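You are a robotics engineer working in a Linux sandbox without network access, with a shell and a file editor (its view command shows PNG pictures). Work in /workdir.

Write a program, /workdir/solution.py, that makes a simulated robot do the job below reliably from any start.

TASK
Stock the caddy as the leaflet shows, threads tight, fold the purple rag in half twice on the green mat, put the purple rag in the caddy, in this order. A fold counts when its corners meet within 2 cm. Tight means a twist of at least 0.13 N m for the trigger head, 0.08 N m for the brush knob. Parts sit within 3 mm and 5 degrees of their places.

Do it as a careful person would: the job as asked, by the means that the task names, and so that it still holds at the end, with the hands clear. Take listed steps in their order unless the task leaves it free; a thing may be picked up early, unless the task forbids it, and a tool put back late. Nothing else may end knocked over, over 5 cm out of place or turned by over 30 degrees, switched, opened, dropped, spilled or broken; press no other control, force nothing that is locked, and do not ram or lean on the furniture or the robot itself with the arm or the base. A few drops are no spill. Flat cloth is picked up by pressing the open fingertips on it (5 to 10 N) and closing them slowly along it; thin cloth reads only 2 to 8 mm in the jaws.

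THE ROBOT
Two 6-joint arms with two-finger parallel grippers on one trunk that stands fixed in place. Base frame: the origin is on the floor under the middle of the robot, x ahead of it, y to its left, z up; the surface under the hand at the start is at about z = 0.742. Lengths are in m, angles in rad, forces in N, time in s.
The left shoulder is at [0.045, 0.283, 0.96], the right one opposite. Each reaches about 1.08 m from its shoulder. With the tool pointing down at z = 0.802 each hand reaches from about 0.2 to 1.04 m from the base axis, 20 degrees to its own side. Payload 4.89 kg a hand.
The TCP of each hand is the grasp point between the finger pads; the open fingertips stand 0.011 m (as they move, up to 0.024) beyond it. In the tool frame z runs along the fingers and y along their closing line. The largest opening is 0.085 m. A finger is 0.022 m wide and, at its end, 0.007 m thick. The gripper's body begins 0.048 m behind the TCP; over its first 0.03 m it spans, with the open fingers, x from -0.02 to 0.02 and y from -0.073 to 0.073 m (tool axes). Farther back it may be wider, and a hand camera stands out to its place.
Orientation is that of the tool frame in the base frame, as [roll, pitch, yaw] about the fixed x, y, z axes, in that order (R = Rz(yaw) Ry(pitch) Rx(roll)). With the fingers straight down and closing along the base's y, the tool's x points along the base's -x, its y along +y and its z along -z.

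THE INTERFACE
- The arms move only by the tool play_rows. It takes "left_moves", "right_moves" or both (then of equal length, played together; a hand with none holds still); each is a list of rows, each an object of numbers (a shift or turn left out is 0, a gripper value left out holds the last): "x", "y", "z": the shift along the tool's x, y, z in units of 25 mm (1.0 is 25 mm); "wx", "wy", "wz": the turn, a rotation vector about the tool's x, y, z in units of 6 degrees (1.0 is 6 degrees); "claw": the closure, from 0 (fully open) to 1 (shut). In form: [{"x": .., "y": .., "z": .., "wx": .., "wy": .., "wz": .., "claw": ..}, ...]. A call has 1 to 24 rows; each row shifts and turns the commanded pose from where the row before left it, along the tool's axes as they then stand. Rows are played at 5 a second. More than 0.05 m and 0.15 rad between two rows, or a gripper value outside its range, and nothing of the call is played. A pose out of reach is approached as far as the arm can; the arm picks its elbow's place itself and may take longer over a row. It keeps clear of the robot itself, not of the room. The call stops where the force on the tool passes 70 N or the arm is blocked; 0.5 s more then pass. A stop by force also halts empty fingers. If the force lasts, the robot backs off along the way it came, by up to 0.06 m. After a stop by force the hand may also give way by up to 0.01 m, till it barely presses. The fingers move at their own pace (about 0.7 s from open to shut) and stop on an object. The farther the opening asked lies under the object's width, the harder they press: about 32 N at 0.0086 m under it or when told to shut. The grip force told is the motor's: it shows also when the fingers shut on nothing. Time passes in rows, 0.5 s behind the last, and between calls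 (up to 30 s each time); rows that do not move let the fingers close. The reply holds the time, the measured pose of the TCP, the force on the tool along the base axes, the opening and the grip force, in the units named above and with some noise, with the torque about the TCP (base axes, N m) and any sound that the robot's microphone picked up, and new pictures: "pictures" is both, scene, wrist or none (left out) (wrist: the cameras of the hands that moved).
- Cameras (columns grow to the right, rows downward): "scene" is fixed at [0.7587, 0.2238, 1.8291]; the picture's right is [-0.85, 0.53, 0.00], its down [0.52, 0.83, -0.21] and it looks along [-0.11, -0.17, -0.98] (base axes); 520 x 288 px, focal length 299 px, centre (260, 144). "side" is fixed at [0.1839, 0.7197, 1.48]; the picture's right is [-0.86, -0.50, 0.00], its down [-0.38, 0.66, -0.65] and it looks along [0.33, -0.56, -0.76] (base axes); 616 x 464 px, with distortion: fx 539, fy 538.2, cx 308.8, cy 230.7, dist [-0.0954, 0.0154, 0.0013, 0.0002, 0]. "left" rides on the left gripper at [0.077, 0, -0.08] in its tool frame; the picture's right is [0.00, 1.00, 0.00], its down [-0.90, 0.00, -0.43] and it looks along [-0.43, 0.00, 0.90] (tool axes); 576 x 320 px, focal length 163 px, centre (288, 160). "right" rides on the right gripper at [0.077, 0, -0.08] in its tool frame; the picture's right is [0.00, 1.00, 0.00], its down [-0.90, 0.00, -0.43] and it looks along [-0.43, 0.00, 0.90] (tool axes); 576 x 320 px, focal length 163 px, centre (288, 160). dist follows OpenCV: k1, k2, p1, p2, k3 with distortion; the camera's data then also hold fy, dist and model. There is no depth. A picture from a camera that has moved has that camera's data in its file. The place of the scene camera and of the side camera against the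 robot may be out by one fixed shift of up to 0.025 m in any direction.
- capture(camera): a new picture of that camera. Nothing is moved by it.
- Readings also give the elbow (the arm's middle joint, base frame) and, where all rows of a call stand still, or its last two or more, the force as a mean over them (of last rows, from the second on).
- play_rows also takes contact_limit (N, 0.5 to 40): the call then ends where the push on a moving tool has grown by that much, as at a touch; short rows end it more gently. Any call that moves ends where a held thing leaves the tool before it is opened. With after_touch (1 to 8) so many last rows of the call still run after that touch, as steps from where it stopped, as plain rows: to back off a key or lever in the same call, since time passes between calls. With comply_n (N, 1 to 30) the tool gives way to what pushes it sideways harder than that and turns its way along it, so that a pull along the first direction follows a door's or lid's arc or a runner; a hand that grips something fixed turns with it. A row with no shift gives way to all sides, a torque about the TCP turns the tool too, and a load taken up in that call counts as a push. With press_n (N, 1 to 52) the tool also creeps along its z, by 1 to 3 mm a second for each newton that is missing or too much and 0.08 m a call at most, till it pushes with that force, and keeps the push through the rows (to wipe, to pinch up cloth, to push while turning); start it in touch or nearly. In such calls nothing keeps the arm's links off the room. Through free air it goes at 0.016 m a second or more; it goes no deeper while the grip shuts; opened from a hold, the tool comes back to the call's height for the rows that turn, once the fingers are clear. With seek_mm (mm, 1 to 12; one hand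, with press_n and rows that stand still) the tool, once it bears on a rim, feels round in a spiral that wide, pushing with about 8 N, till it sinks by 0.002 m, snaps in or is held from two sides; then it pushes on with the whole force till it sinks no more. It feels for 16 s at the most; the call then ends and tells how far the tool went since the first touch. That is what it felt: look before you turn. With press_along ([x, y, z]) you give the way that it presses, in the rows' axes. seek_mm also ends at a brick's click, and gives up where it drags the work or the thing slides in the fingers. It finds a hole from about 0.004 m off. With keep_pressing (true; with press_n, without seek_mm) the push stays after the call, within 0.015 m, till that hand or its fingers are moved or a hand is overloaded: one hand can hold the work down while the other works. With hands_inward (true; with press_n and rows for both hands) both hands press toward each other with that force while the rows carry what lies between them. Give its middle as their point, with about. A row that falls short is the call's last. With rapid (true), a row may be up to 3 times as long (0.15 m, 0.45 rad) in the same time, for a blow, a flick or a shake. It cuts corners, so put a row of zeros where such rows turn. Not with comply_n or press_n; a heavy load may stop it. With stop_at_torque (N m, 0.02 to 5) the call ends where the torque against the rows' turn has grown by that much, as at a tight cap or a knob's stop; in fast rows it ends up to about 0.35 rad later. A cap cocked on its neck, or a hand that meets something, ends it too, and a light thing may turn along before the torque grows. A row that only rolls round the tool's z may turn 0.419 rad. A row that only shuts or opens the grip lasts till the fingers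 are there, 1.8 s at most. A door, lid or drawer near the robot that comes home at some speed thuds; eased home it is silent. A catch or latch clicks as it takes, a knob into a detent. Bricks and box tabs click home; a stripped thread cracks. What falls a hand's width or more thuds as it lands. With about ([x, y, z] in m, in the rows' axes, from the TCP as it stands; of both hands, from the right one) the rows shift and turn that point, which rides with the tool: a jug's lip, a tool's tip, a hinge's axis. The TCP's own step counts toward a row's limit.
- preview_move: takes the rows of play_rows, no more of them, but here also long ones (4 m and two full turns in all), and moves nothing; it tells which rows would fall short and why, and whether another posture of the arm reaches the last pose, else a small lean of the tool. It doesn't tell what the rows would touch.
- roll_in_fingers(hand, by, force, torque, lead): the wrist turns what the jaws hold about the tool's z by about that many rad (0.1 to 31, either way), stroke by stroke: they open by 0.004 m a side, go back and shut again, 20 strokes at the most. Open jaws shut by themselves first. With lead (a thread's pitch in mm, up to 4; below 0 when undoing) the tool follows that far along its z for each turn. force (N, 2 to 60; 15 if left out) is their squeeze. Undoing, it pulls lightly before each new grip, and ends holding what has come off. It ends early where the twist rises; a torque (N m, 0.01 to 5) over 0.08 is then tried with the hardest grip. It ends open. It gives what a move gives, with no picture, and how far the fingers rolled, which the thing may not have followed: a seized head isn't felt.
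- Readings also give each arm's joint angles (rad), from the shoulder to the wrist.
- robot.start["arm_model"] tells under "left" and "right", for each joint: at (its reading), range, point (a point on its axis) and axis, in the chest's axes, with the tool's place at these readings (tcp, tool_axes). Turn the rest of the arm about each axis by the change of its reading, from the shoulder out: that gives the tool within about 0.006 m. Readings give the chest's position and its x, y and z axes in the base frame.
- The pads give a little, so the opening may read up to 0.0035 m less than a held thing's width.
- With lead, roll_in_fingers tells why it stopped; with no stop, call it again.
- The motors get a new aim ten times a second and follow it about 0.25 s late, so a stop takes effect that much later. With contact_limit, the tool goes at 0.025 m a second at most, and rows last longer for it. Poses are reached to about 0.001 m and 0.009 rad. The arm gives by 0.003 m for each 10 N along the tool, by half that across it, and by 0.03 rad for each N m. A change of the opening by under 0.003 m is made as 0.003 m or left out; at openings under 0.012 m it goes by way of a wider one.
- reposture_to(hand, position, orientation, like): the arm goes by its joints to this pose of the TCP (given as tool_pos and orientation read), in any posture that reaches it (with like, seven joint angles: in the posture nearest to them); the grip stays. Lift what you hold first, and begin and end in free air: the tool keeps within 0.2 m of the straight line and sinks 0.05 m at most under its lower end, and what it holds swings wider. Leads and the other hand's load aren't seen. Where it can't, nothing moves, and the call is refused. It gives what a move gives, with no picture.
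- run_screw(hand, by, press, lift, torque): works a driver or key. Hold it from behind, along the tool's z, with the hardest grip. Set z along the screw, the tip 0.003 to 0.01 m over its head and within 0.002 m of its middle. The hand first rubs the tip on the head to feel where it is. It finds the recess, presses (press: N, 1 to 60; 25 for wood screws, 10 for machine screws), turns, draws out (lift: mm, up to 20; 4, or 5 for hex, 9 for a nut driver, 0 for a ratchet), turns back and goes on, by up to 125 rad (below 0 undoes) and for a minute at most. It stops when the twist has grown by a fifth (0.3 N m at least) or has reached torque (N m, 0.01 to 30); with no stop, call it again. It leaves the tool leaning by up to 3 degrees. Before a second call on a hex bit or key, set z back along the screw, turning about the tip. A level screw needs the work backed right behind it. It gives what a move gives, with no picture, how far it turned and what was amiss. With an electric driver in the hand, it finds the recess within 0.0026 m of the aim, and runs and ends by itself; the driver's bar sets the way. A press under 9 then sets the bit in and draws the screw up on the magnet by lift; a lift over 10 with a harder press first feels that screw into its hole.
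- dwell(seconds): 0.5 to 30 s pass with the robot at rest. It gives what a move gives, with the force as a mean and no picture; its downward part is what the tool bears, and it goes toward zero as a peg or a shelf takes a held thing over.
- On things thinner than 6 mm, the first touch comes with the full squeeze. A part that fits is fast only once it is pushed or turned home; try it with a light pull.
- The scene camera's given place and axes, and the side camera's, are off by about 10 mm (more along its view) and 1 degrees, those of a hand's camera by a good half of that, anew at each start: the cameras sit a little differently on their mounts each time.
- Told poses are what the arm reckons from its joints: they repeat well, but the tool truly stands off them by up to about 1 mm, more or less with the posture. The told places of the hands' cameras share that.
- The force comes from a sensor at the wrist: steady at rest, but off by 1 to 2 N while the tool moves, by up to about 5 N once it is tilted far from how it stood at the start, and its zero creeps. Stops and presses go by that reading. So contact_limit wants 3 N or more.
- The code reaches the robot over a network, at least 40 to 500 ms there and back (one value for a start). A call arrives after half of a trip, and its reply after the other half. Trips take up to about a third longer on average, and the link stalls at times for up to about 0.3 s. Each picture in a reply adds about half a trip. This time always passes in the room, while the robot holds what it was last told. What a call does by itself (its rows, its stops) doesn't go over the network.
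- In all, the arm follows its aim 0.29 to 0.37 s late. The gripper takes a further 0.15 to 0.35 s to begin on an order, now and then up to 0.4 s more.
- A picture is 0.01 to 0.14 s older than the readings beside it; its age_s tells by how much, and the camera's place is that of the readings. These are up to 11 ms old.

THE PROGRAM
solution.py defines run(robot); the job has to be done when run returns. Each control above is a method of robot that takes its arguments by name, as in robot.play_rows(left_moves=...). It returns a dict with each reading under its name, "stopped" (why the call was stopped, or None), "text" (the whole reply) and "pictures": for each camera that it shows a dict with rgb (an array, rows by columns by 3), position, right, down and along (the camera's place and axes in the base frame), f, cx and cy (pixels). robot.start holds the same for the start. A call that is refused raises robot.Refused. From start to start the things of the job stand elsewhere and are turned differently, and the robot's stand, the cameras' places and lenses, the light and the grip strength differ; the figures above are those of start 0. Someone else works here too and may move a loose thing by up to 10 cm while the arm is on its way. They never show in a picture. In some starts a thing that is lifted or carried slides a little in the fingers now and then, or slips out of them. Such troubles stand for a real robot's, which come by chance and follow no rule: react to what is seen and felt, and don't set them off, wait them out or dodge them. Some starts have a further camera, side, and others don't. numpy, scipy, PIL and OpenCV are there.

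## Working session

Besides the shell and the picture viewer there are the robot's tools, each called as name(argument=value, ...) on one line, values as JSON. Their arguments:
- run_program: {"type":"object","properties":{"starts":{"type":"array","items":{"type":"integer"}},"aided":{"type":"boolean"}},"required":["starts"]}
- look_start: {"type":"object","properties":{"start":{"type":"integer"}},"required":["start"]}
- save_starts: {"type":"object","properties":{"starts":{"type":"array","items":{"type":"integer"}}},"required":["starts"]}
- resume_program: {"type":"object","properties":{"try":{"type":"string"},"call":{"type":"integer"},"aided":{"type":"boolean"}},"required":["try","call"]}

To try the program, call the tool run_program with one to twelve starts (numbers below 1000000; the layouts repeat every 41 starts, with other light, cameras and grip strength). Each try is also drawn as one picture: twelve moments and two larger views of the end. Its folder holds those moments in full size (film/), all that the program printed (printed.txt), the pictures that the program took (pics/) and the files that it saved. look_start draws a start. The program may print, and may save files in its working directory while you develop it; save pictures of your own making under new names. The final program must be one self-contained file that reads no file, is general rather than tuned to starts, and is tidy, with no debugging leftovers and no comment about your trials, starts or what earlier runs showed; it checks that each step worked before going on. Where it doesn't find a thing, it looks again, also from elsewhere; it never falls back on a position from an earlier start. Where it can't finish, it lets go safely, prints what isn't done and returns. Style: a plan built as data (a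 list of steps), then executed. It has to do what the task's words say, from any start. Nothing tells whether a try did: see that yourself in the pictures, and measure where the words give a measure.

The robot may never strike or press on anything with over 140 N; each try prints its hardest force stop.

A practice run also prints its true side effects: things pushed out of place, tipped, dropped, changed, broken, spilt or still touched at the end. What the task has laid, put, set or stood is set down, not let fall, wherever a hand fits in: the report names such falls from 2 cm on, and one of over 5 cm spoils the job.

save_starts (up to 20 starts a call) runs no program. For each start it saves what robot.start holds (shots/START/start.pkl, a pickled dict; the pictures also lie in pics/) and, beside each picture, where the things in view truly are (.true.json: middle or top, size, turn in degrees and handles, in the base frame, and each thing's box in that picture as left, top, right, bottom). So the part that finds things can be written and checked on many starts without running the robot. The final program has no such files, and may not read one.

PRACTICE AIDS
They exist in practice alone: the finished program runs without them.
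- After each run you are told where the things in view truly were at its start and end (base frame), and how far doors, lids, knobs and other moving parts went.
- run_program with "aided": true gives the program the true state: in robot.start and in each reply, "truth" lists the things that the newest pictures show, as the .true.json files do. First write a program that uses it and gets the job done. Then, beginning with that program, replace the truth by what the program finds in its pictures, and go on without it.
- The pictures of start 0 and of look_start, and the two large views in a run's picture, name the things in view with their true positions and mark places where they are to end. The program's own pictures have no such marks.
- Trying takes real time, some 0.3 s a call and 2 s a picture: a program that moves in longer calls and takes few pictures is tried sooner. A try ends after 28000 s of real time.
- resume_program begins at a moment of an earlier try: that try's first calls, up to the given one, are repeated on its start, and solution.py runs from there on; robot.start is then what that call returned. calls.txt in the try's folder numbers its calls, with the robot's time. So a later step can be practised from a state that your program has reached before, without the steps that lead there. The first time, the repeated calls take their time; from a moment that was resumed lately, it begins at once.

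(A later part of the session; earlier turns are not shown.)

run_program(starts=[454,464,482,492,501,504,506,510,517,519,522,532], aided=true)

```text
start 454: the program ran to its end; ended at 699 s after 275 calls; force stops 0; side effects: ck head is still touched; picture: runs/037_start454/film.png
truly, at the start (base frame, m): square bottle middle [0.507, -0.337, 0.806], turned -158.0 degrees; dip tube middle [0.5, 0.4, 0.814], turned -90.0 degrees; seat brush middle [0.54, -0.206, 0.765], turned -76.0 degrees; roller handle middle [0.789, 0.399, 0.818], turned 35.0 degrees; lint roll middle [0.571, -0.467, 0.78], turned 121.0 degrees; roll cover middle [0.77, -0.209, 0.78], turned -109.0 degrees; trigger head middle [0.734, 0.195, 0.775], turned -10.0 degrees; brush knob middle [0.429, -0.392, 0.755], turned 47.0 degrees; purple rag middle [0.649, -0.068, 0.761], its own corners [[0.621, -0.062, 0.744], [0.586, -0.149, 0.78], [0.615, -0.175, 0.744], [0.764, -0.041, 0.744]], 37% lying open; green mat top [0.6, -0.01, 0.742], turned 90.0 degrees; caddy top [0.567, 0.17, 0.747], turned 176.0 degrees; caddy middle [0.57, 0.212, 0.766], turned -4.0 degrees; chair kit leaflet middle [0.962, 0.047, 0.873], turned -86.0 degrees; waste tank middle [0.71, 0.53, 0.79], turned -90.0 degrees; red plug middle [0.634, -0.521, 0.747], turned 90.0 degrees; red lead middle [0.519, -0.544, 0.743]
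truly, at the end (base frame, m): square bottle middle [0.51, 0.316, 0.811], turned -95.0 degrees; dip tube middle [0.51, 0.316, 0.819], turned -22.0 degrees; seat brush middle [0.54, -0.206, 0.765], turned -76.0 degrees; roller handle middle [0.789, 0.399, 0.818], turned 35.0 degrees; lint roll middle [0.571, -0.467, 0.78], turned 121.0 degrees; roll cover middle [0.77, -0.209, 0.78], turned -109.0 degrees; trigger head middle [0.495, 0.305, 0.894], turned 38.0 degrees; brush knob middle [0.429, -0.392, 0.755], turned 47.0 degrees; purple rag middle [0.649, -0.068, 0.761], its own corners [[0.621, -0.062, 0.744], [0.586, -0.149, 0.78], [0.615, -0.175, 0.744], [0.764, -0.041, 0.744]], 37% lying open; green mat top [0.6, -0.01, 0.742], turned 90.0 degrees; caddy top [0.567, 0.17, 0.747], turned 177.0 degrees; caddy middle [0.57, 0.212, 0.766], turned -3.0 degrees; tank lid middle [0.585, 0.53, 0.756], turned -90.0 degrees; vent cap middle [0.475, 0.555, 0.753], turned -90.0 degrees; waste tank middle [0.71, 0.53, 0.79], turned -90.0 degrees; red lead middle [0.519, -0.544, 0.743]
screw on the trigger head: the trigger head slipped from the left hand
screw on the trigger head: the trigger head slipped from the right hand
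oves, **options)["stopped"]
              ~~~~~~~~~^^^^^^^^^^^^^^^^^^^^^^^^^^^^^^^^^
  File "solution.py", line 2588, in logged
    if time.time()-D.t0>CAP or D.calls>2500: raise RuntimeError('dev cap')
                                             ^^^^^^^^^^^^^^^^^^^^^^^^^^^^^
RuntimeError: dev cap

start 464: the program ran to its end; ended at 742 s after 283 calls; force stops 0; side effects: none; picture: runs/037_start464/film.png
truly, at the start (base frame, m): square bottle middle [0.653, -0.154, 0.806], turned 74.0 degrees; dip tube middle [0.45, 0.45, 0.814], turned -90.0 degrees; seat brush middle [0.542, -0.276, 0.765], turned 25.0 degrees; roller handle middle [0.637, 0.2, 0.818], turned -11.0 degrees; lint roll middle [0.405, -0.098, 0.78], turned -6.0 degrees; roll cover middle [0.679, -0.339, 0.78], turned -125.0 degrees; trigger head middle [0.648, 0.312, 0.775], turned -67.0 degrees; brush knob middle [0.615, -0.275, 0.755], turned 101.0 degrees; purple rag middle [0.599, -0.018, 0.761], its own corners [[0.571, -0.012, 0.744], [0.536, -0.099, 0.78], [0.565, -0.125, 0.744], [0.714, 0.009, 0.744]], 37% lying open; green mat top [0.55, 0.04, 0.742], turned 90.0 degrees; caddy top [0.477, 0.291, 0.747], turned 6.0 degrees; caddy middle [0.481, 0.249, 0.766], turned -174.0 degrees; chair kit leaflet middle [0.9, 0.171, 0.873], turned -97.0 degrees; waste tank middle [0.66, 0.58, 0.79], turned -90.0 degrees; torch middle [0.774, -0.5, 0.883], turned -90.0 degrees; red plug middle [0.584, -0.471, 0.747], turned 90.0 degrees
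truly, at the end (base frame, m): square bottle middle [0.555, 0.155, 0.811], turned 94.0 degrees; dip tube middle [0.556, 0.155, 0.819], turned -56.0 degrees; seat brush middle [0.485, 0.149, 0.77], turned 5.0 degrees; roller handle middle [0.42, 0.142, 0.823], turned -70.0 degrees; lint roll middle [0.405, -0.098, 0.78], turned -6.0 degrees; roll cover middle [0.679, -0.339, 0.78], turned -125.0 degrees; trigger head middle [0.573, 0.157, 0.894], turned -176.0 degrees; brush knob middle [0.485, 0.149, 0.794], turned 157.0 degrees; purple rag middle [0.599, -0.018, 0.761], its own corners [[0.571, -0.012, 0.744], [0.536, -0.099, 0.78], [0.565, -0.125, 0.744], [0.714, 0.009, 0.744]], 37% lying open; green mat top [0.55, 0.04, 0.742], turned 90.0 degrees; caddy top [0.475, 0.291, 0.747], turned 6.0 degrees; vent cap middle [0.425, 0.605, 0.753], turned -90.0 degrees; foam filter middle [0.455, 0.695, 0.751], turned -90.0 degrees; tank lid middle [0.535, 0.58, 0.756], turned -90.0 degrees; motor cover middle [0.455, 0.785, 0.794], turned -90.0 degrees; float middle [0.54, 0.665, 0.751], turned -90.0 degrees
oves, **options)["stopped"]
              ~~~~~~~~~^^^^^^^^^^^^^^^^^^^^^^^^^^^^^^^^^
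  File "solution.py", line 2588, in logged
    if time.time()-D.t0>CAP or D.calls>2500: raise RuntimeError('dev cap')
                                             ^^^^^^^^^^^^^^^^^^^^^^^^^^^^^
RuntimeError: dev cap

start 482: the program ran to its end; ended at 662 s after 239 calls; force stops 0; side effects: none; picture: runs/037_start482/film.png
truly, at the start (base frame, m): square bottle middle [0.552, -0.414, 0.806], turned -94.0 degrees; dip tube middle [0.55, 0.35, 0.814], turned -90.0 degrees; seat brush middle [0.683, -0.268, 0.765], turned -84.0 degrees; roller handle middle [0.832, 0.148, 0.818], turned 24.0 degrees; lint roll middle [0.535, -0.158, 0.78], turned -117.0 degrees; roll cover middle [0.758, -0.342, 0.78], turned 172.0 degrees; trigger head middle [0.848, 0.25, 0.775], turned 38.0 degrees; brush knob middle [0.583, -0.249, 0.755], turned 30.0 degrees; purple rag middle [0.68, -0.094, 0.758], its own corners [[0.645, -0.077, 0.744], [0.601, -0.159, 0.782], [0.651, -0.208, 0.744], [0.827, -0.026, 0.747]], 42% lying open; green mat top [0.65, -0.06, 0.742], turned 90.0 degrees; caddy top [0.593, 0.185, 0.747], turned 90.0 degrees; caddy middle [0.635, 0.185, 0.766], turned -90.0 degrees; torch middle [0.874, -0.6, 0.883], turned -90.0 degrees; red plug middle [0.684, -0.571, 0.747], turned 90.0 degrees; red plug middle [0.684, -0.617, 0.747], turned 90.0 degrees; red lead middle [0.569, -0.594, 0.743]
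truly, at the end (base frame, m): square bottle middle [0.737, 0.251, 0.811], turned -91.0 degrees; dip tube middle [0.736, 0.251, 0.819], turned -99.0 degrees; seat brush middle [0.736, 0.18, 0.77], turned 89.0 degrees; roller handle middle [0.832, 0.148, 0.818], turned 24.0 degrees; lint roll middle [0.535, -0.158, 0.78], turned -117.0 degrees; roll cover middle [0.758, -0.342, 0.78], turned 172.0 degrees; trigger head middle [0.737, 0.268, 0.894], turned -92.0 degrees; brush knob middle [0.736, 0.18, 0.799], turned 179.0 degrees; purple rag middle [0.68, -0.094, 0.758], its own corners [[0.645, -0.077, 0.744], [0.601, -0.159, 0.782], [0.651, -0.208, 0.744], [0.827, -0.026, 0.747]], 42% lying open; caddy top [0.594, 0.185, 0.747], turned 90.0 degrees; caddy middle [0.636, 0.185, 0.766], turned -90.0 degrees; chair kit leaflet middle [1.013, 0.064, 0.873], turned -89.0 degrees; waste tank middle [0.76, 0.48, 0.79], turned -90.0 degrees; tank lid middle [0.635, 0.48, 0.756], turned -90.0 degrees; vent cap middle [0.525, 0.505, 0.753], turned -90.0 degrees; motor cover middle [0.555, 0.685, 0.794], turned -90.0 degrees
oves, **options)["stopped"]
              ~~~~~~~~~^^^^^^^^^^^^^^^^^^^^^^^^^^^^^^^^^
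  File "solution.py", line 2588, in logged
    if time.time()-D.t0>CAP or D.calls>2500: raise RuntimeError('dev cap')
                                             ^^^^^^^^^^^^^^^^^^^^^^^^^^^^^
RuntimeError: dev cap

start 492: the program ran to its end; ended at 399 s after 145 calls; force stops 0; side effects: ck bottle on the floor; ck brush on the floor; ck knob on the floor; ck cover on the floor; ck rag is still touched; picture: runs/037_start492/film.png
truly, at the start (base frame, m): square bottle middle [0.778, -0.383, 0.806], turned 91.0 degrees; dip tube middle [0.5, 0.45, 0.814], turned -90.0 degrees; seat brush middle [0.528, -0.175, 0.765], turned 142.0 degrees; roller handle middle [0.628, 0.392, 0.818], turned 167.0 degrees; lint roll middle [0.482, -0.044, 0.78], turned 25.0 degrees; roll cover middle [0.648, -0.262, 0.78], turned -99.0 degrees; trigger head middle [0.778, 0.413, 0.775], turned 27.0 degrees; brush knob middle [0.545, -0.349, 0.755], turned 1.0 degrees; purple rag middle [0.649, -0.018, 0.761], its own corners [[0.621, -0.012, 0.744], [0.586, -0.099, 0.78], [0.615, -0.125, 0.744], [0.764, 0.009, 0.744]], 37% lying open; green mat top [0.6, 0.04, 0.742], turned 90.0 degrees; caddy top [0.522, 0.233, 0.747], turned 83.0 degrees; caddy middle [0.564, 0.228, 0.766], turned -97.0 degrees; torch middle [0.824, -0.5, 0.883], turned -90.0 degrees; red plug middle [0.634, -0.471, 0.747], turned 90.0 degrees; red plug middle [0.634, -0.517, 0.747], turned 90.0 degrees; chair kit leaflet middle [0.95, 0.042, 0.873], turned -87.0 degrees
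truly, at the end (base frame, m): square bottle middle [-0.031, -0.494, 0.025], turned 67.0 degrees; dip tube middle [0.5, 0.45, 0.814], turned -90.0 degrees; seat brush middle [0.329, -0.5, 0.023], turned 160.0 degrees; roller handle middle [0.628, 0.392, 0.818], turned 167.0 degrees; lint roll middle [0.331, -0.497, 0.072], turned 18.0 degrees; roll cover middle [0.261, -0.834, 0.023], turned -7.0 degrees; trigger head middle [0.778, 0.413, 0.775], turned 27.0 degrees; brush knob middle [0.617, 0.196, 0.014], turned 167.0 degrees; purple rag middle [0.579, -0.103, 0.755], its own corners [[0.501, -0.053, 0.744], [0.508, -0.05, 0.762], [0.513, -0.035, 0.758], [0.513, -0.036, 0.754]], 25% lying open; green mat top [0.6, 0.04, 0.742], turned 90.0 degrees; caddy top [0.522, 0.233, 0.747], turned 83.0 degrees; blue lead middle [0.519, -0.586, 0.743]; caddy middle [0.564, 0.228, 0.766], turned -97.0 degrees; red lead middle [0.519, -0.494, 0.743]; red plug middle [0.634, -0.471, 0.747], turned 90.0 degrees; yellow lead middle [0.519, -0.678, 0.743]
oves, **options)["stopped"]
              ~~~~~~~~~^^^^^^^^^^^^^^^^^^^^^^^^^^^^^^^^^
  File "solution.py", line 2588, in logged
    if time.time()-D.t0>CAP or D.calls>2500: raise RuntimeError('dev cap')
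                                             ^^^^^^^^^^^^^^^^^^^^^^^^^^^^^
RuntimeError: dev cap

start 501: the program ran to its end; ended at 418 s after 133 calls; force stops 1, the hardest at 77 N; side effects: ck bottle on the floor; ck knob on the floor; ck cover on the floor; ck rag is still touched; picture: runs/037_start501/film.png
truly, at the start (base frame, m): square bottle middle [0.633, -0.297, 0.806], turned 172.0 degrees; dip tube middle [0.65, 0.4, 0.814], turned -90.0 degrees; seat brush middle [0.652, -0.402, 0.765], turned -174.0 degrees; roller handle middle [0.711, 0.379, 0.826], turned -97.0 degrees; lint roll middle [0.869, -0.193, 0.78], turned -129.0 degrees; roll cover middle [0.716, -0.182, 0.78], turned -91.0 degrees; trigger head middle [0.915, 0.354, 0.775], turned -93.0 degrees; brush knob middle [0.83, -0.341, 0.755], turned 11.0 degrees; purple rag middle [0.773, -0.035, 0.76], its own corners [[0.745, -0.017, 0.744], [0.699, -0.1, 0.776], [0.722, -0.143, 0.744], [0.894, -0.044, 0.744]], 37% lying open; green mat top [0.75, -0.01, 0.742], turned 90.0 degrees; caddy top [0.693, 0.235, 0.747], turned 90.0 degrees; caddy middle [0.735, 0.235, 0.766], turned -90.0 degrees; vent cap middle [0.625, 0.555, 0.753], turned -90.0 degrees; tank lid middle [0.735, 0.53, 0.756], turned -90.0 degrees; red lead middle [0.669, -0.544, 0.743]
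truly, at the end (base frame, m): square bottle middle [0.83, 0.665, 0.025], turned -131.0 degrees; dip tube middle [0.65, 0.4, 0.814], turned -90.0 degrees; seat brush middle [0.652, -0.402, 0.765], turned -174.0 degrees; roller handle middle [0.711, 0.379, 0.826], turned -97.0 degrees; lint roll middle [0.855, -0.21, 0.761], turned -94.0 degrees; roll cover middle [0.32, 0.277, 0.023], turned 169.0 degrees; trigger head middle [0.915, 0.354, 0.775], turned -93.0 degrees; brush knob middle [1.143, -0.831, 0.014], turned -134.0 degrees; purple rag middle [0.665, -0.148, 0.753], its own corners [[0.82, -0.133, 0.744], [0.629, -0.05, 0.747], [0.52, -0.145, 0.685], [0.674, -0.117, 0.744]], 45% lying open; green mat top [0.75, -0.01, 0.742], turned 90.0 degrees; caddy top [0.693, 0.235, 0.747], turned 90.0 degrees; chair kit leaflet middle [1.065, 0.037, 0.873], turned -91.0 degrees; caddy middle [0.735, 0.235, 0.766], turned -90.0 degrees; red plug middle [0.784, -0.521, 0.747], turned 90.0 degrees; red plug middle [0.784, -0.567, 0.747], turned 90.0 degrees; red lead middle [0.669, -0.544, 0.743]
spread the rag on the mat: a hand was stopped with the rag (stopped in row 23 (right hand): the force on the tool passed its limit at 77 N (the readings are from after the stop); the commanded pose is now the measured one)
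spread the rag on the mat: the rag slipped from the left hand
oves, **options)["stopped"]
              ~~~~~~~~~^^^^^^^^^^^^^^^^^^^^^^^^^^^^^^^^^
  File "solution.py", line 2588, in logged
    if time.time()-D.t0>CAP or D.calls>2500: raise RuntimeError('dev cap')
                                             ^^^^^^^^^^^^^^^^^^^^^^^^^^^^^
RuntimeError: dev cap

start 504: the program ran to its end; ended at 411 s after 155 calls; force stops 0; side effects: ck bottle on the floor; ck brush on the floor; ck knob on the floor; ck roll on the floor; picture: runs/037_start504/film.png
truly, at the start (base frame, m): square bottle middle [0.624, -0.317, 0.806], turned -144.0 degrees; dip tube middle [0.45, 0.4, 0.814], turned -90.0 degrees; seat brush middle [0.491, -0.304, 0.765], turned -26.0 degrees; roller handle middle [0.597, 0.508, 0.765], turned 176.0 degrees; lint roll middle [0.422, -0.419, 0.78], turned 152.0 degrees; roll cover middle [0.405, -0.342, 0.78], turned 80.0 degrees; trigger head middle [0.745, 0.429, 0.775], turned 118.0 degrees; brush knob middle [0.397, -0.21, 0.755], turned -130.0 degrees; purple rag middle [0.601, -0.098, 0.758], its own corners [[0.572, -0.081, 0.744], [0.509, -0.143, 0.779], [0.545, -0.205, 0.744], [0.756, -0.065, 0.744]], 42% lying open; green mat top [0.55, -0.01, 0.742], turned 90.0 degrees; caddy top [0.546, 0.22, 0.747], turned 105.0 degrees; caddy middle [0.587, 0.231, 0.766], turned -75.0 degrees; torch middle [0.774, -0.55, 0.883], turned -90.0 degrees; red plug middle [0.584, -0.521, 0.747], turned 90.0 degrees; waste tank middle [0.663, 0.53, 0.79], turned -89.0 degrees; chair kit leaflet middle [0.894, -0.009, 0.873], turned -93.0 degrees
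truly, at the end (base frame, m): square bottle middle [0.303, 0.129, 0.025], turned 13.0 degrees; dip tube middle [0.45, 0.4, 0.814], turned -90.0 degrees; seat brush middle [0.286, 0.5, 0.023], turned -31.0 degrees; roller handle middle [0.597, 0.508, 0.765], turned 176.0 degrees; lint roll middle [0.492, 0.561, 0.019], turned -74.0 degrees; roll cover middle [0.278, 0.501, 0.072], turned 65.0 degrees; trigger head middle [0.745, 0.429, 0.775], turned 118.0 degrees; brush knob middle [0.185, 0.399, 0.014], turned -45.0 degrees; purple rag middle [0.53, -0.091, 0.753], its own corners [[0.469, -0.058, 0.744], [0.463, -0.042, 0.77], [0.45, -0.03, 0.767], [0.453, -0.029, 0.756]], 27% lying open; green mat top [0.55, -0.01, 0.742], turned 90.0 degrees; caddy top [0.546, 0.22, 0.747], turned 105.0 degrees; vent cap middle [0.425, 0.555, 0.753], turned -90.0 degrees; motor cover middle [0.455, 0.735, 0.794], turned -90.0 degrees; foam filter middle [0.455, 0.645, 0.751], turned -90.0 degrees; red lead middle [0.469, -0.544, 0.743]; blue lead middle [0.469, -0.636, 0.743]
the job is done

start 506: the program ran to its end; ended at 434 s after 127 calls; force stops 0; side effects: ck bottle on the floor; ck brush on the floor; ck knob on the floor; ck cover on the floor; picture: runs/037_start506/film.png
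truly, at the start (base frame, m): square bottle middle [0.698, -0.418, 0.806], turned -179.0 degrees; dip tube middle [0.45, 0.4, 0.814], turned -90.0 degrees; seat brush middle [0.589, -0.36, 0.765], turned -113.0 degrees; roller handle middle [0.739, 0.298, 0.818], turned -56.0 degrees; lint roll middle [0.413, -0.003, 0.78], turned -59.0 degrees; roll cover middle [0.427, -0.195, 0.78], turned 39.0 degrees; trigger head middle [0.72, 0.425, 0.775], turned 84.0 degrees; brush knob middle [0.429, -0.111, 0.755], turned 64.0 degrees; purple rag middle [0.605, -0.122, 0.757], its own corners [[0.576, -0.109, 0.744], [0.514, -0.168, 0.778], [0.558, -0.238, 0.744], [0.758, -0.085, 0.745]], 45% lying open; green mat top [0.55, -0.01, 0.742], turned 90.0 degrees; caddy top [0.469, 0.22, 0.747], turned 78.0 degrees; caddy middle [0.51, 0.211, 0.766], turned -102.0 degrees; waste tank middle [0.66, 0.53, 0.79], turned -90.0 degrees; torch middle [0.774, -0.55, 0.883], turned -90.0 degrees; red plug middle [0.584, -0.521, 0.747], turned 90.0 degrees; tank lid middle [0.535, 0.53, 0.756], turned -90.0 degrees
truly, at the end (base frame, m): square bottle middle [0.274, -0.159, 0.025], turned -173.0 degrees; dip tube middle [0.45, 0.4, 0.814], turned -90.0 degrees; seat brush middle [0.281, -0.5, 0.023], turned -142.0 degrees; roller handle middle [0.739, 0.298, 0.818], turned -56.0 degrees; lint roll middle [0.281, -0.495, 0.072], turned -72.0 degrees; roll cover middle [0.214, -0.606, 0.038], turned -96.0 degrees; trigger head middle [0.72, 0.425, 0.775], turned 84.0 degrees; brush knob middle [0.672, -0.677, 0.014], turned 47.0 degrees; purple rag middle [0.535, -0.059, 0.752], its own corners [[0.476, 0.013, 0.748], [0.477, 0.017, 0.754], [0.468, 0.008, 0.76], [0.469, 0.014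, 0.744]], 27% lying open; green mat top [0.55, -0.01, 0.742], turned 90.0 degrees; caddy top [0.469, 0.22, 0.747], turned 78.0 degrees; vent cap middle [0.425, 0.555, 0.753], turned -90.0 degrees; red lead middle [0.469, -0.544, 0.743]; foam filter middle [0.455, 0.645, 0.751], turned -90.0 degrees; blue lead middle [0.469, -0.636, 0.743]; tank lid middle [0.535, 0.53, 0.756], turned -90.0 degrees
the job is done

start 510: the program ran to its end; ended at 438 s after 144 calls; force stops 0; side effects: ck bottle on the floor; ck brush on the floor; ck knob on the floor; ck roll on the floor; ck cover on the floor; ck rag is still touched; picture: runs/037_start510/film.png
truly, at the start (base frame, m): square bottle middle [0.437, 0.043, 0.806], turned 91.0 degrees; dip tube middle [0.45, 0.45, 0.814], turned -90.0 degrees; seat brush middle [0.654, -0.283, 0.765], turned 85.0 degrees; roller handle middle [0.805, 0.21, 0.795], turned -54.0 degrees; lint roll middle [0.408, -0.257, 0.78], turned 75.0 degrees; roll cover middle [0.618, -0.21, 0.78], turned -117.0 degrees; trigger head middle [0.515, 0.467, 0.783], turned -178.0 degrees; brush knob middle [0.537, -0.287, 0.755], turned -29.0 degrees; purple rag middle [0.599, -0.018, 0.761], its own corners [[0.571, -0.012, 0.744], [0.536, -0.099, 0.78], [0.565, -0.125, 0.744], [0.714, 0.009, 0.744]], 37% lying open; green mat top [0.55, 0.04, 0.742], turned 90.0 degrees; caddy top [0.559, 0.277, 0.747], turned -66.0 degrees; caddy middle [0.521, 0.26, 0.766], turned 114.0 degrees
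truly, at the end (base frame, m): square bottle middle [0.33, -0.374, 0.025], turned -174.0 degrees; dip tube middle [0.45, 0.45, 0.814], turned -90.0 degrees; seat brush middle [0.281, -0.498, 0.023], turned 85.0 degrees; roller handle middle [0.805, 0.21, 0.795], turned -54.0 degrees; lint roll middle [0.281, -0.575, 0.019], turned -5.0 degrees; roll cover middle [-0.204, -0.279, 0.023], turned 108.0 degrees; trigger head middle [0.515, 0.467, 0.783], turned -178.0 degrees; brush knob middle [-0.032, -1.134, 0.014], turned -115.0 degrees; purple rag middle [0.523, -0.084, 0.757], its own corners [[0.453, -0.014, 0.747], [0.456, -0.034, 0.76], [0.461, -0.022, 0.757], [0.466, -0.014, 0.751]], 22% lying open; green mat top [0.55, 0.04, 0.742], turned 90.0 degrees; caddy top [0.559, 0.277, 0.747], turned -66.0 degrees; blue lead middle [0.469, -0.586, 0.743]; red lead middle [0.469, -0.494, 0.743]; caddy middle [0.521, 0.26, 0.766], turned 114.0 degrees; yellow lead middle [0.469, -0.678, 0.743]; blue plug middle [0.584, -0.563, 0.747], turned 90.0 degrees
truly, parts that move: light switch rocker turns from -7 (shut) to 7 (open) degrees: 7 at the start, 7 to 7 on the way, 7 at the end
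oves, **options)["stopped"]
              ~~~~~~~~~^^^^^^^^^^^^^^^^^^^^^^^^^^^^^^^^^
  File "solution.py", line 2588, in logged
    if time.time()-D.t0>CAP or D.calls>2500: raise RuntimeError('dev cap')
                                             ^^^^^^^^^^^^^^^^^^^^^^^^^^^^^
RuntimeError: dev cap

start 517: the program ran to its end; ended at 448 s after 168 calls; force stops 0; side effects: ck bottle on the floor; ck brush on the floor; ck knob on the floor; ck handle on the floor; ck rag is still touched; picture: runs/037_start517/film.png
truly, at the start (base frame, m): square bottle middle [0.787, -0.279, 0.806], turned 59.0 degrees; dip tube middle [0.6, 0.4, 0.814], turned -90.0 degrees; seat brush middle [0.587, -0.287, 0.765], turned -66.0 degrees; roller handle middle [0.954, 0.126, 0.796], turned 161.0 degrees; lint roll middle [0.547, -0.153, 0.78], turned -103.0 degrees; roll cover middle [0.635, -0.149, 0.78], turned -95.0 degrees; trigger head middle [0.673, 0.462, 0.755], turned 114.0 degrees; brush knob middle [0.622, -0.384, 0.755], turned 5.0 degrees; purple rag middle [0.761, -0.089, 0.758], its own corners [[0.727, -0.084, 0.744], [0.708, -0.19, 0.759], [0.748, -0.208, 0.744], [0.86, -0.049, 0.744]], 42% lying open; green mat top [0.7, -0.01, 0.742], turned 90.0 degrees; caddy top [0.706, 0.247, 0.747], turned 13.0 degrees; caddy middle [0.716, 0.206, 0.766], turned -167.0 degrees; red plug middle [0.734, -0.521, 0.747], turned 90.0 degrees; red lead middle [0.619, -0.544, 0.743]; red plug middle [0.734, -0.567, 0.747], turned 90.0 degrees; tank lid middle [0.685, 0.53, 0.756], turned -90.0 degrees
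truly, at the end (base frame, m): square bottle middle [0.673, -0.3, 0.025], turned 24.0 degrees; dip tube middle [0.6, 0.4, 0.814], turned -90.0 degrees; seat brush middle [0.401, -0.499, 0.023], turned -67.0 degrees; roller handle middle [-0.324, 0.498, 0.02], turned -138.0 degrees; lint roll middle [0.4, -0.501, 0.072], turned -96.0 degrees; roll cover middle [0.401, -0.501, 0.074], turned -61.0 degrees; trigger head middle [0.673, 0.462, 0.755], turned 114.0 degrees; brush knob middle [0.389, -0.459, 0.013], turned -9.0 degrees; purple rag middle [0.619, 0.224, 0.871], its own corners [[0.612, 0.254, 0.764], [0.599, 0.276, 0.817], [0.607, 0.297, 0.811], [0.608, 0.282, 0.796]], 9% lying open; green mat top [0.7, -0.01, 0.742], turned 90.0 degrees; caddy top [0.707, 0.247, 0.747], turned 13.0 degrees; caddy middle [0.716, 0.206, 0.766], turned -167.0 degrees; tank lid middle [0.685, 0.53, 0.756], turned -90.0 degrees; vent cap middle [0.575, 0.555, 0.753], turned -90.0 degrees; waste tank middle [0.81, 0.53, 0.79], turned -90.0 degrees; red lead middle [0.619, -0.544, 0.743]
oves, **options)["stopped"]
              ~~~~~~~~~^^^^^^^^^^^^^^^^^^^^^^^^^^^^^^^^^
  File "solution.py", line 2588, in logged
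    if time.time()-D.t0>CAP or D.calls>2500: raise RuntimeError('dev cap')
                                             ^^^^^^^^^^^^^^^^^^^^^^^^^^^^^
RuntimeError: dev cap

start 519: the program ran to its end; ended at 408 s after 150 calls; force stops 0; side effects: ck bottle on the floor; ck brush on the floor; ck roll on the floor; picture: runs/037_start519/film.png
truly, at the start (base frame, m): square bottle middle [0.781, -0.318, 0.806], turned 151.0 degrees; dip tube middle [0.55, 0.4, 0.814], turned -90.0 degrees; seat brush middle [0.735, -0.399, 0.765], turned 94.0 degrees; roller handle middle [0.815, 0.232, 0.818], turned 16.0 degrees; lint roll middle [0.518, -0.047, 0.78], turned 4.0 degrees; roll cover middle [0.772, -0.196, 0.78], turned 163.0 degrees; trigger head middle [0.882, 0.324, 0.756], turned -18.0 degrees; brush knob middle [0.669, -0.441, 0.755], turned -174.0 degrees; purple rag middle [0.699, -0.068, 0.761], its own corners [[0.671, -0.062, 0.744], [0.636, -0.149, 0.78], [0.665, -0.175, 0.744], [0.814, -0.041, 0.744]], 37% lying open; green mat top [0.65, -0.01, 0.742], turned 90.0 degrees; caddy top [0.584, 0.233, 0.747], turned -5.0 degrees; caddy middle [0.58, 0.191, 0.766], turned 175.0 degrees; red plug middle [0.684, -0.521, 0.747], turned 90.0 degrees; red lead middle [0.569, -0.544, 0.743]
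truly, at the end (base frame, m): square bottle middle [0.38, -0.5, 0.064], turned 174.0 degrees; dip tube middle [0.55, 0.4, 0.814], turned -90.0 degrees; seat brush middle [0.52, -0.835, 0.018], turned 63.0 degrees; roller handle middle [0.815, 0.232, 0.818], turned 16.0 degrees; lint roll middle [0.501, -0.597, 0.019], turned 58.0 degrees; roll cover middle [0.38, -0.504, 0.142], turned 161.0 degrees; trigger head middle [0.882, 0.324, 0.756], turned -18.0 degrees; brush knob middle [0.379, -0.5, 0.141], turned 162.0 degrees; purple rag middle [0.595, -0.094, 0.752], its own corners [[0.523, -0.031, 0.744], [0.541, -0.023, 0.763], [0.544, -0.009, 0.756], [0.545, -0.01, 0.75]], 28% lying open; green mat top [0.65, -0.01, 0.742], turned 90.0 degrees; caddy top [0.584, 0.233, 0.747], turned -5.0 degrees; vent cap middle [0.525, 0.555, 0.753], turned -90.0 degrees; motor cover middle [0.555, 0.735, 0.794], turned -90.0 degrees; foam filter middle [0.555, 0.645, 0.751], turned -90.0 degrees; red lead middle [0.569, -0.544, 0.743]; blue lead middle [0.569, -0.636, 0.743]
the job is done

start 522: the program ran to its end; ended at 492 s after 172 calls; force stops 0; side effects: ck bottle on the floor; ck knob on the floor; ck roll on the floor; ck cover on the floor; picture: runs/037_start522/film.png
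truly, at the start (base frame, m): square bottle middle [0.574, -0.131, 0.806], turned -172.0 degrees; dip tube middle [0.5, 0.5, 0.814], turned -90.0 degrees; seat brush middle [0.528, -0.262, 0.765], turned 133.0 degrees; roller handle middle [0.674, 0.521, 0.826], turned 47.0 degrees; lint roll middle [0.526, 0.11, 0.78], turned -124.0 degrees; roll cover middle [0.476, 0.012, 0.78], turned 76.0 degrees; trigger head middle [0.825, 0.536, 0.769], turned -170.0 degrees; brush knob middle [0.66, -0.146, 0.755], turned 169.0 degrees; purple rag middle [0.66, 0.008, 0.757], its own corners [[0.622, 0.022, 0.744], [0.606, -0.079, 0.767], [0.646, -0.117, 0.744], [0.803, 0.089, 0.745]], 46% lying open; green mat top [0.6, 0.09, 0.742], turned 90.0 degrees; caddy top [0.616, 0.354, 0.747], turned 6.0 degrees; caddy middle [0.621, 0.312, 0.766], turned -174.0 degrees; waste tank middle [0.71, 0.63, 0.79], turned -90.0 degrees; tank lid middle [0.585, 0.63, 0.756], turned -90.0 degrees; brush nozzle middle [0.695, 0.715, 0.791], turned 0.0 degrees; vent cap middle [0.475, 0.655, 0.753], turned -90.0 degrees
truly, at the end (base frame, m): square bottle middle [0.569, 0.951, 0.025], turned 148.0 degrees; dip tube middle [0.5, 0.5, 0.814], turned -90.0 degrees; seat brush middle [0.527, -0.245, 0.765], turned 130.0 degrees; roller handle middle [0.674, 0.521, 0.826], turned 47.0 degrees; lint roll middle [0.329, 0.498, 0.038], turned -146.0 degrees; trigger head middle [0.825, 0.536, 0.769], turned -170.0 degrees; brush knob middle [-0.058, 0.309, 0.014], turned 175.0 degrees; purple rag middle [0.717, -0.155, 0.751], its own corners [[0.746, -0.302, 0.744], [0.559, -0.133, 0.751], [0.8, 0.029, 0.753], [0.763, -0.202, 0.744]], 58% lying open; green mat top [0.6, 0.09, 0.742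], turned 90.0 degrees; caddy top [0.616, 0.354, 0.747], turned 6.0 degrees; torch middle [0.824, -0.45, 0.883], turned -90.0 degrees; red plug middle [0.634, -0.421, 0.747], turned 90.0 degrees; red plug middle [0.634, -0.467, 0.747], turned 90.0 degrees; radio middle [0.824, -0.54, 0.89], turned -90.0 degrees; blue plug middle [0.634, -0.513, 0.747], turned 90.0 degrees; red lead middle [0.519, -0.444, 0.743]
fold the rag the second time: the corners don't meet
fold the rag the first time: the rag no longer lies ready
oves, **options)["stopped"]
              ~~~~~~~~~^^^^^^^^^^^^^^^^^^^^^^^^^^^^^^^^^
  File "solution.py", line 2588, in logged
    if time.time()-D.t0>CAP or D.calls>2500: raise RuntimeError('dev cap')
                                             ^^^^^^^^^^^^^^^^^^^^^^^^^^^^^
RuntimeError: dev cap

start 532: the program ran to its end; ended at 436 s after 154 calls; force stops 0; side effects: ck bottle on the floor; ck brush on the floor; ck knob on the floor; ck roll on the floor; ck cover on the floor; picture: runs/037_start532/film.png
truly, at the start (base frame, m): square bottle middle [0.657, -0.216, 0.806], turned 112.0 degrees; dip tube middle [0.5, 0.5, 0.814], turned -90.0 degrees; seat brush middle [0.563, -0.113, 0.765], turned 144.0 degrees; roller handle middle [0.695, 0.573, 0.811], turned 149.0 degrees; lint roll middle [0.515, -0.023, 0.78], turned 4.0 degrees; roll cover middle [0.737, -0.15, 0.78], turned 57.0 degrees; trigger head middle [0.799, 0.384, 0.775], turned -60.0 degrees; brush knob middle [0.739, -0.304, 0.755], turned -65.0 degrees; purple rag middle [0.649, 0.032, 0.761], its own corners [[0.621, 0.038, 0.744], [0.586, -0.049, 0.78], [0.615, -0.075, 0.744], [0.764, 0.059, 0.744]], 37% lying open; green mat top [0.6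, 0.09, 0.742], turned 90.0 degrees; caddy top [0.543, 0.335, 0.747], turned 90.0 degrees; caddy middle [0.585, 0.335, 0.766], turned -90.0 degrees; red plug middle [0.634, -0.421, 0.747], turned 90.0 degrees; torch middle [0.824, -0.45, 0.883], turned -90.0 degrees; red plug middle [0.634, -0.467, 0.747], turned 90.0 degrees; red lead middle [0.519, -0.444, 0.743]
truly, at the end (base frame, m): square bottle middle [0.362, 0.363, 0.025], turned 120.0 degrees; dip tube middle [0.5, 0.5, 0.814], turned -90.0 degrees; seat brush middle [0.038, 0.697, 0.023], turned -71.0 degrees; roller handle middle [0.695, 0.573, 0.811], turned 149.0 degrees; lint roll middle [0.359, 0.549, 0.019], turned -32.0 degrees; roll cover middle [0.231, 0.284, 0.023], turned -41.0 degrees; trigger head middle [0.799, 0.384, 0.775], turned -60.0 degrees; brush knob middle [0.741, 1.1, 0.014], turned -20.0 degrees; purple rag middle [0.58, 0.017, 0.753], its own corners [[0.49, 0.061, 0.747], [0.511, 0.078, 0.762], [0.519, 0.097, 0.754], [0.517, 0.087, 0.75]], 28% lying open; green mat top [0.6, 0.09, 0.742], turned 90.0 degrees; caddy top [0.543, 0.335, 0.747], turned 90.0 degrees; vent cap middle [0.475, 0.655, 0.753], turned -90.0 degrees; blue lead middle [0.519, -0.536, 0.743]; yellow lead middle [0.519, -0.628, 0.743]; red lead middle [0.519, -0.444, 0.743]; foam filter middle [0.505, 0.745, 0.751], turned -90.0 degrees
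truly, parts that move: light switch rocker turns from -7 (shut) to 7 (open) degrees: 7 at the start, 7 to 7 on the way, 7 at the end
the job is done
```

```bash
cd /workdir && for d in runs/037_start*; do echo "== $d"; grep -E "GRIP|LAND|HOME|NOWAY|TROUBLE" $d/dev.txt | cut -c1-220; done
```

```text
== runs/037_start454
 437 #171 v69 TROUBLE the trigger head slipped from the left hand
 516 #203 v83 TROUBLE the trigger head slipped from the right hand
== runs/037_start464
== runs/037_start482
== runs/037_start492
 317 #109 v27 HOME 14
 341 #117 v28 GRIP i80 q1 l w 10.7 dz 5.9 before 14 | -1,2 -3,3 2,-8 | hang [(-26, 52, -117), (3, 68, -104), (5, 70, -102), (20, 55, -101)]
 349 #121 v29 LAND W3 k0 i80 17 | 14,-4 1,1 6,-13 | z [ 8 17 22 24] back 109
 358 #126 v30 LAND L0 k1 i80 33 | 2,-31 0,0 6,-14 | z [ 7 20 25 34] back 98
 367 #131 v31 LAND G1 k2 i80 21 | 16,-12 0,0 7,-16 | z [ 7 16 21 25] back 109
 377 #136 v32 LAND W1 k3 i80 21 | 17,-10 0,0 7,-16 | z [ 7 17 21 25] back 110
 386 #141 v33 LAND W2 k4 i80 20 | 16,-11 0,0 7,-16 | z [ 7 16 21 26] back 109
== runs/037_start501
 190 #59 v11 TROUBLE a hand was stopped with the rag (stopped in row 23 (right hand): the force on the tool passed its limit at 77 N (the readings are from after the stop); the commanded pose is now the measured one)
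 337 #107 v22 TROUBLE the rag slipped from the left hand
== runs/037_start504
 320 #114 v27 HOME 19
 343 #122 v28 GRIP i80 q1 l w 10.0 dz 2.9 before 19 | -9,2 0,6 -13,-5 | hang [(-18, 53, -110), (10, 64, -109), (14, 67, -108), (20, 53, -91)]
 350 #126 v29 LAND W1 k0 i80 17 | 2,-7 1,0 -10,-11 | z [ 7 14 23 24] back 108
 360 #131 v30 LAND W2 k1 i80 18 | 2,-9 1,0 -11,-12 | z [ 7 14 23 24] back 108
 371 #136 v31 LAND W3 k2 i80 17 | 3,-11 0,0 -11,-12 | z [ 7 13 23 23] back 109
 378 #141 v32 LAND L0 k3 i80 37 | -23,-27 0,0 -10,-12 | z [ 7 16 26 32] back 106
 388 #146 v33 LAND G1 k4 i80 17 | 2,-13 1,0 -11,-12 | z [ 7 14 23 23] back 109
 405 #154 v35 HOME 34
== runs/037_start506
 427 #126 v29 HOME 13
== runs/037_start510
 344 #109 v27 HOME 14
 371 #117 v28 GRIP i60 q0 l w 13.6 dz 4.3 before 14 | -4,5 -4,6 1,-5 | hang [(-13, 57, -108), (0, 60, -97), (13, 61, -93), (19, 46, -94)]
 380 #121 v29 LAND W2 k0 i60 19 | 9,1 1,-1 6,-16 | z [10 14 21 23] back 103
 392 #126 v30 LAND W3 k1 i60 20 | 12,0 3,-2 7,-18 | z [10 14 21 23] back 106
 402 #131 v31 LAND L0 k2 i60 21 | 12,-1 4,-5 6,-20 | z [10 14 20 23] back 105
 414 #136 v32 LAND G1 k3 i60 22 | 14,0 5,-4 8,-20 | z [10 14 20 23] back 104
 425 #141 v33 LAND W1 k4 i60 22 | 14,0 5,-4 7,-20 | z [10 14 20 23] back 104
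== runs/037_start517
 380 #139 v31 HOME 15
 406 #147 v32 GRIP i60 q2 l w 11.6 dz 3.1 before 15 | 0,3 -7,8 -2,-5 | hang [(4, 40, -129), (10, 47, -118), (9, 57, -105), (18, 36, -100)]
 413 #151 v33 LAND G1 k0 i60 38 | 20,-8 -12,10 -11,-9 | z [23 17 19 24] back 134
 423 #156 v34 LAND W1 k1 i60 50 | 22,-19 -14,15 -14,-5 | z [28 16 16 23] back 134
 433 #161 v35 LAND W2 k2 i60 55 | 25,-21 -15,16 -15,-2 | z [24 15 15 22] back 134
 444 #166 v36 LAND W3 k3 i60 53 | 21,-23 -13,15 -15,-4 | z [30 14 15 22] back 134
== runs/037_start519
 310 #109 v27 HOME 10
 335 #117 v28 GRIP i60 q2 l w 11.5 dz 3.2 before 10 | -1,0 3,-1 0,-10 | hang [(-18, 54, -116), (9, 71, -90), (13, 69, -92), (18, 53, -89)]
 344 #121 v29 LAND W2 k0 i60 22 | 18,-11 2,0 4,-13 | z [ 8 15 22 26] back 103
 355 #126 v30 LAND W3 k1 i60 27 | 20,-16 3,-1 3,-13 | z [ 7 14 21 25] back 105
 364 #131 v31 LAND L0 k2 i60 27 | 17,-19 2,2 2,-10 | z [ 8 12 18 26] back 104
 373 #136 v32 LAND G1 k3 i60 32 | 24,-20 2,0 2,-13 | z [ 8 13 19 26] back 110
 384 #141 v33 LAND W1 k4 i60 32 | 24,-20 1,0 3,-13 | z [ 8 13 18 25] back 107
 403 #149 v35 HOME 30
== runs/037_start522
 309 #107 v26 TROUBLE the corners don't meet
 311 #110 v28 TROUBLE the rag no longer lies ready
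== runs/037_start532
 338 #113 v27 HOME 16
 364 #121 v28 GRIP i80 q1 l w 13.7 dz 2.5 before 16 | 0,2 -4,9 0,-5 | hang [(-8, 51, -128), (8, 69, -106), (6, 77, -101), (24, 63, -101)]
 373 #125 v29 LAND W3 k0 i80 32 | 20,-13 -2,8 4,-7 | z [ 9 15 19 26] back 123
 382 #130 v30 LAND L0 k1 i80 26 | 10,-13 9,12 15,-5 | z [10  7 11 17] back 109
 392 #135 v31 LAND G1 k2 i80 42 | 23,-22 -3,9 4,-7 | z [10 13 18 25] back 126
 402 #140 v32 LAND W1 k3 i80 43 | 26,-22 -2,8 5,-8 | z [11 13 18 25] back 128
 412 #145 v33 LAND W2 k4 i80 45 | 27,-24 -2,8 6,-9 | z [10 13 18 25] back 128
 431 #153 v35 HOME 46
```

```bash
cd /workdir && for s in 454 464 482; do echo "== $s"; cut -c1-170 runs/037_start$s/dev.txt | tail -n 45; done
```

```text
== 454
 633 #250 v102   check caddy n1 merit 0.56 score 0.71/756 gap 0.5 [-0.5 -0.1  0. ] err [ 0.2 -1.5] yaw -0.5
 633 #250 v102   check caddy n1 merit 0.34 score 0.34/821 gap 2.6 [-2.2 -1.4 -0. ] err [  2.8 -18.4] yaw 1.6
 633 #250 v102   check caddy n1 merit 0.36 score 0.34/894 gap 0.9 [ 0.5 -0.7 -0. ] err [ 0.8 -2.2] yaw -180.0
 633 #250 v102   check caddy n1 merit 0.36 score 0.34/894 gap 1.0 [ 0.5 -0.9 -0. ] err [ 0.7 -2.4] yaw 180.0
 633 #250 v102   found caddy n1 merit 0.56 [0.57  0.21  0.766] tilt 0 err [ 0.2 -1.5] yaw -0.5
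 640 #253 v102   peck left -0.9 at [-1.   0.6]
 640 #253 v102 arc 3.0 2.7
 649 #257 v102   stroke True total 172 z 125.0 [0.2 0.6 2.5] [-0.03  0.08  0.01] 0.0179
 666 #263 v102   stroke True total 352 z 122.1 [1.2 0.6 4.4] [-0.1  -0.03  0.01] 0.0179
 683 #269 v102   stroke True total 532 z 120.3 [0.7 2.7 2.3] [ 0.23 -0.06  0.  ] 0.0179
 699 #275 v102 Traceback (most recent call last):
  File "solution.py", line 2627, in run
    try: main_run(robot)
         ~~~~~~~~^^^^^^^
  File "solution.py", line 2469, in run
    left_over = carry_out(bench, PLAN)
  File "solution.py", line 2613, in carry_out
    globals()['CAP']=1600; return dev_plan(bench)
                                  ~~~~~~~~^^^^^^^
  File "solution.py", line 2548, in dev_plan
    return main_carry(bench,STOCK)
  File "solution.py", line 2456, in carry_out
    step.do(bench)
    ~~~~~~~^^^^^^^
  File "solution.py", line 1590, in do
    self.fit_in(bench)
    ~~~~~~~~~~~^^^^^^^
  File "solution.py", line 1626, in fit_in
    tighten(bench, arm, self, carry.grip, lodged)
    ~~~~~~~^^^^^^^^^^^^^^^^^^^^^^^^^^^^^^^^^^^^^^
  File "solution.py", line 1792, in tighten
    ran = len(angles) < 2 or arm.play(screwing(arm, angles[1:]), press_n=4, press_along=down, stop_at_torque=0.6 * thread.twist)
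                             ~~~~~~~~^^^^^^^^^^^^^^^^^^^^^^^^^^^^^^^^^^^^^^^^^^^^^^^^^^^^^^^^^^^^^^^^^^^^^^^^^^^^^^^^^^^^^^^^^^^
  File "solution.py", line 297, in play
    return self.body.play({self: rows}, **options)
           ~~~~~~~~~~~~~~^^^^^^^^^^^^^^^^^^^^^^^^^
  File "solution.py", line 356, in play
    stopped = self.call("play_rows", **moves, **options)["stopped"]
              ~~~~~~~~~^^^^^^^^^^^^^^^^^^^^^^^^^^^^^^^^^
  File "solution.py", line 2588, in logged
    if time.time()-D.t0>CAP or D.calls>2500: raise RuntimeError('dev cap')
                                             ^^^^^^^^^^^^^^^^^^^^^^^^^^^^^
RuntimeError: dev cap

 699 #275 v102 END real 1451 cpu 230
== 464
 713 #275 v57   found caddy n3 merit 0.61 [0.479 0.248 0.766] tilt 0 err [-0.6 -0.5] yaw -0.4
 713 #275 v57   check roller handle n3 merit 0.65 score 0.75/398 gap 1.2 [ 0.6  0.9 -0.2] err [ 0.2 -0.3 -1. ] tilt 0/0
 713 #275 v57 ===== put in the lint roll
 732 #282 v60   found lint roll n3 merit 0.73 [ 0.405 -0.098  0.78 ] tilt 0 err [0.1 0.4 0.1] tilt 0/0
 732 #282 v60 carry lint roll right cost 1.83 rank 0 slant 0>0 home True [ 0.405 -0.098  0.742] [0.42  0.141 0.827]
 742 #283 v60 Traceback (most recent call last):
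  File "solution.py", line 2627, in run
    try: main_run(robot)
         ~~~~~~~~^^^^^^^
  File "solution.py", line 2469, in run
    left_over = carry_out(bench, PLAN)
  File "solution.py", line 2613, in carry_out
    globals()['CAP']=1600; return dev_plan(bench)
                                  ~~~~~~~~^^^^^^^
  File "solution.py", line 2548, in dev_plan
    return main_carry(bench,STOCK)
  File "solution.py", line 2456, in carry_out
    step.do(bench)
    ~~~~~~~^^^^^^^
  File "solution.py", line 1590, in do
    self.fit_in(bench)
    ~~~~~~~~~~~^^^^^^^
  File "solution.py", line 1615, in fit_in
    if take(bench, carry):
       ~~~~^^^^^^^^^^^^^^
  File "solution.py", line 1649, in take
    arm.travel(before)
    ~~~~~~~~~~^^^^^^^^
  File "solution.py", line 322, in travel
    self.body.travel({self: goal})
    ~~~~~~~~~~~~~~~~^^^^^^^^^^^^^^
  File "solution.py", line 384, in travel
    ran = self.move({arm: arm.route(goals[arm]) for arm in movers})
  File "solution.py", line 376, in move
    return self.play({arm: arm.rows(way[1:]) for arm, way in poses.items()}, **options)
           ~~~~~~~~~^^^^^^^^^^^^^^^^^^^^^^^^^^^^^^^^^^^^^^^^^^^^^^^^^^^^^^^^^^^^^^^^^^^
  File "solution.py", line 356, in play
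    stopped = self.call("play_rows", **moves, **options)["stopped"]
              ~~~~~~~~~^^^^^^^^^^^^^^^^^^^^^^^^^^^^^^^^^
  File "solution.py", line 2588, in logged
    if time.time()-D.t0>CAP or D.calls>2500: raise RuntimeError('dev cap')
                                             ^^^^^^^^^^^^^^^^^^^^^^^^^^^^^
RuntimeError: dev cap

 742 #283 v60 END real 1452 cpu 189
== 482
 625 #226 v59   stroke True total 280 z 41.9 [ 2.5 -1.1  3.4] [ 0.01 -0.2   0.06] 0.0281
 636 #230 v59   stroke True total 395 z 41.6 [ 1.9 -0.8  3.6] [ 0.05 -0.2   0.07] 0.0278
 648 #234 v59   stroke True total 510 z 44.1 [-0.7 -2.3  4.1] [-0.04 -0.05  0.04] 0.0281
 660 #238 v59   stroke True total 625 z 41.3 [-0.2 -2.1  3.3] [ 0.1  -0.2   0.07] 0.0278
 662 #239 v59 Traceback (most recent call last):
  File "solution.py", line 2627, in run
    try: main_run(robot)
         ~~~~~~~~^^^^^^^
  File "solution.py", line 2469, in run
    left_over = carry_out(bench, PLAN)
  File "solution.py", line 2613, in carry_out
    globals()['CAP']=1600; return dev_plan(bench)
                                  ~~~~~~~~^^^^^^^
  File "solution.py", line 2548, in dev_plan
    return main_carry(bench,STOCK)
  File "solution.py", line 2456, in carry_out
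    step.do(bench)
    ~~~~~~~^^^^^^^
  File "solution.py", line 1590, in do
    self.fit_in(bench)
    ~~~~~~~~~~~^^^^^^^
  File "solution.py", line 1626, in fit_in
    tighten(bench, arm, self, carry.grip, lodged)
    ~~~~~~~^^^^^^^^^^^^^^^^^^^^^^^^^^^^^^^^^^^^^^
  File "solution.py", line 1804, in tighten
    take_anew(arm, [tool.turned(yawed(-back), begin.p).raised(-sunk) for back in np.linspace(reached, angle, 5)[1:]])
    ~~~~~~~~~^^^^^^^^^^^^^^^^^^^^^^^^^^^^^^^^^^^^^^^^^^^^^^^^^^^^^^^^^^^^^^^^^^^^^^^^^^^^^^^^^^^^^^^^^^^^^^^^^^^^^^^^
  File "solution.py", line 1813, in take_anew
    arm.move(*(pose.raised(lift) for pose in (arm.pose, *way)))
    ~~~~~~~~^^^^^^^^^^^^^^^^^^^^^^^^^^^^^^^^^^^^^^^^^^^^^^^^^^^
  File "solution.py", line 301, in move
    return self.body.move({self: poses}, **options)
           ~~~~~~~~~~~~~~^^^^^^^^^^^^^^^^^^^^^^^^^^
  File "solution.py", line 376, in move
    return self.play({arm: arm.rows(way[1:]) for arm, way in poses.items()}, **options)
           ~~~~~~~~~^^^^^^^^^^^^^^^^^^^^^^^^^^^^^^^^^^^^^^^^^^^^^^^^^^^^^^^^^^^^^^^^^^^
  File "solution.py", line 356, in play
    stopped = self.call("play_rows", **moves, **options)["stopped"]
              ~~~~~~~~~^^^^^^^^^^^^^^^^^^^^^^^^^^^^^^^^^
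  File "solution.py", line 2588, in logged
    if time.time()-D.t0>CAP or D.calls>2500: raise RuntimeError('dev cap')
                                             ^^^^^^^^^^^^^^^^^^^^^^^^^^^^^
RuntimeError: dev cap

 662 #239 v59 END real 1451 cpu 190
```

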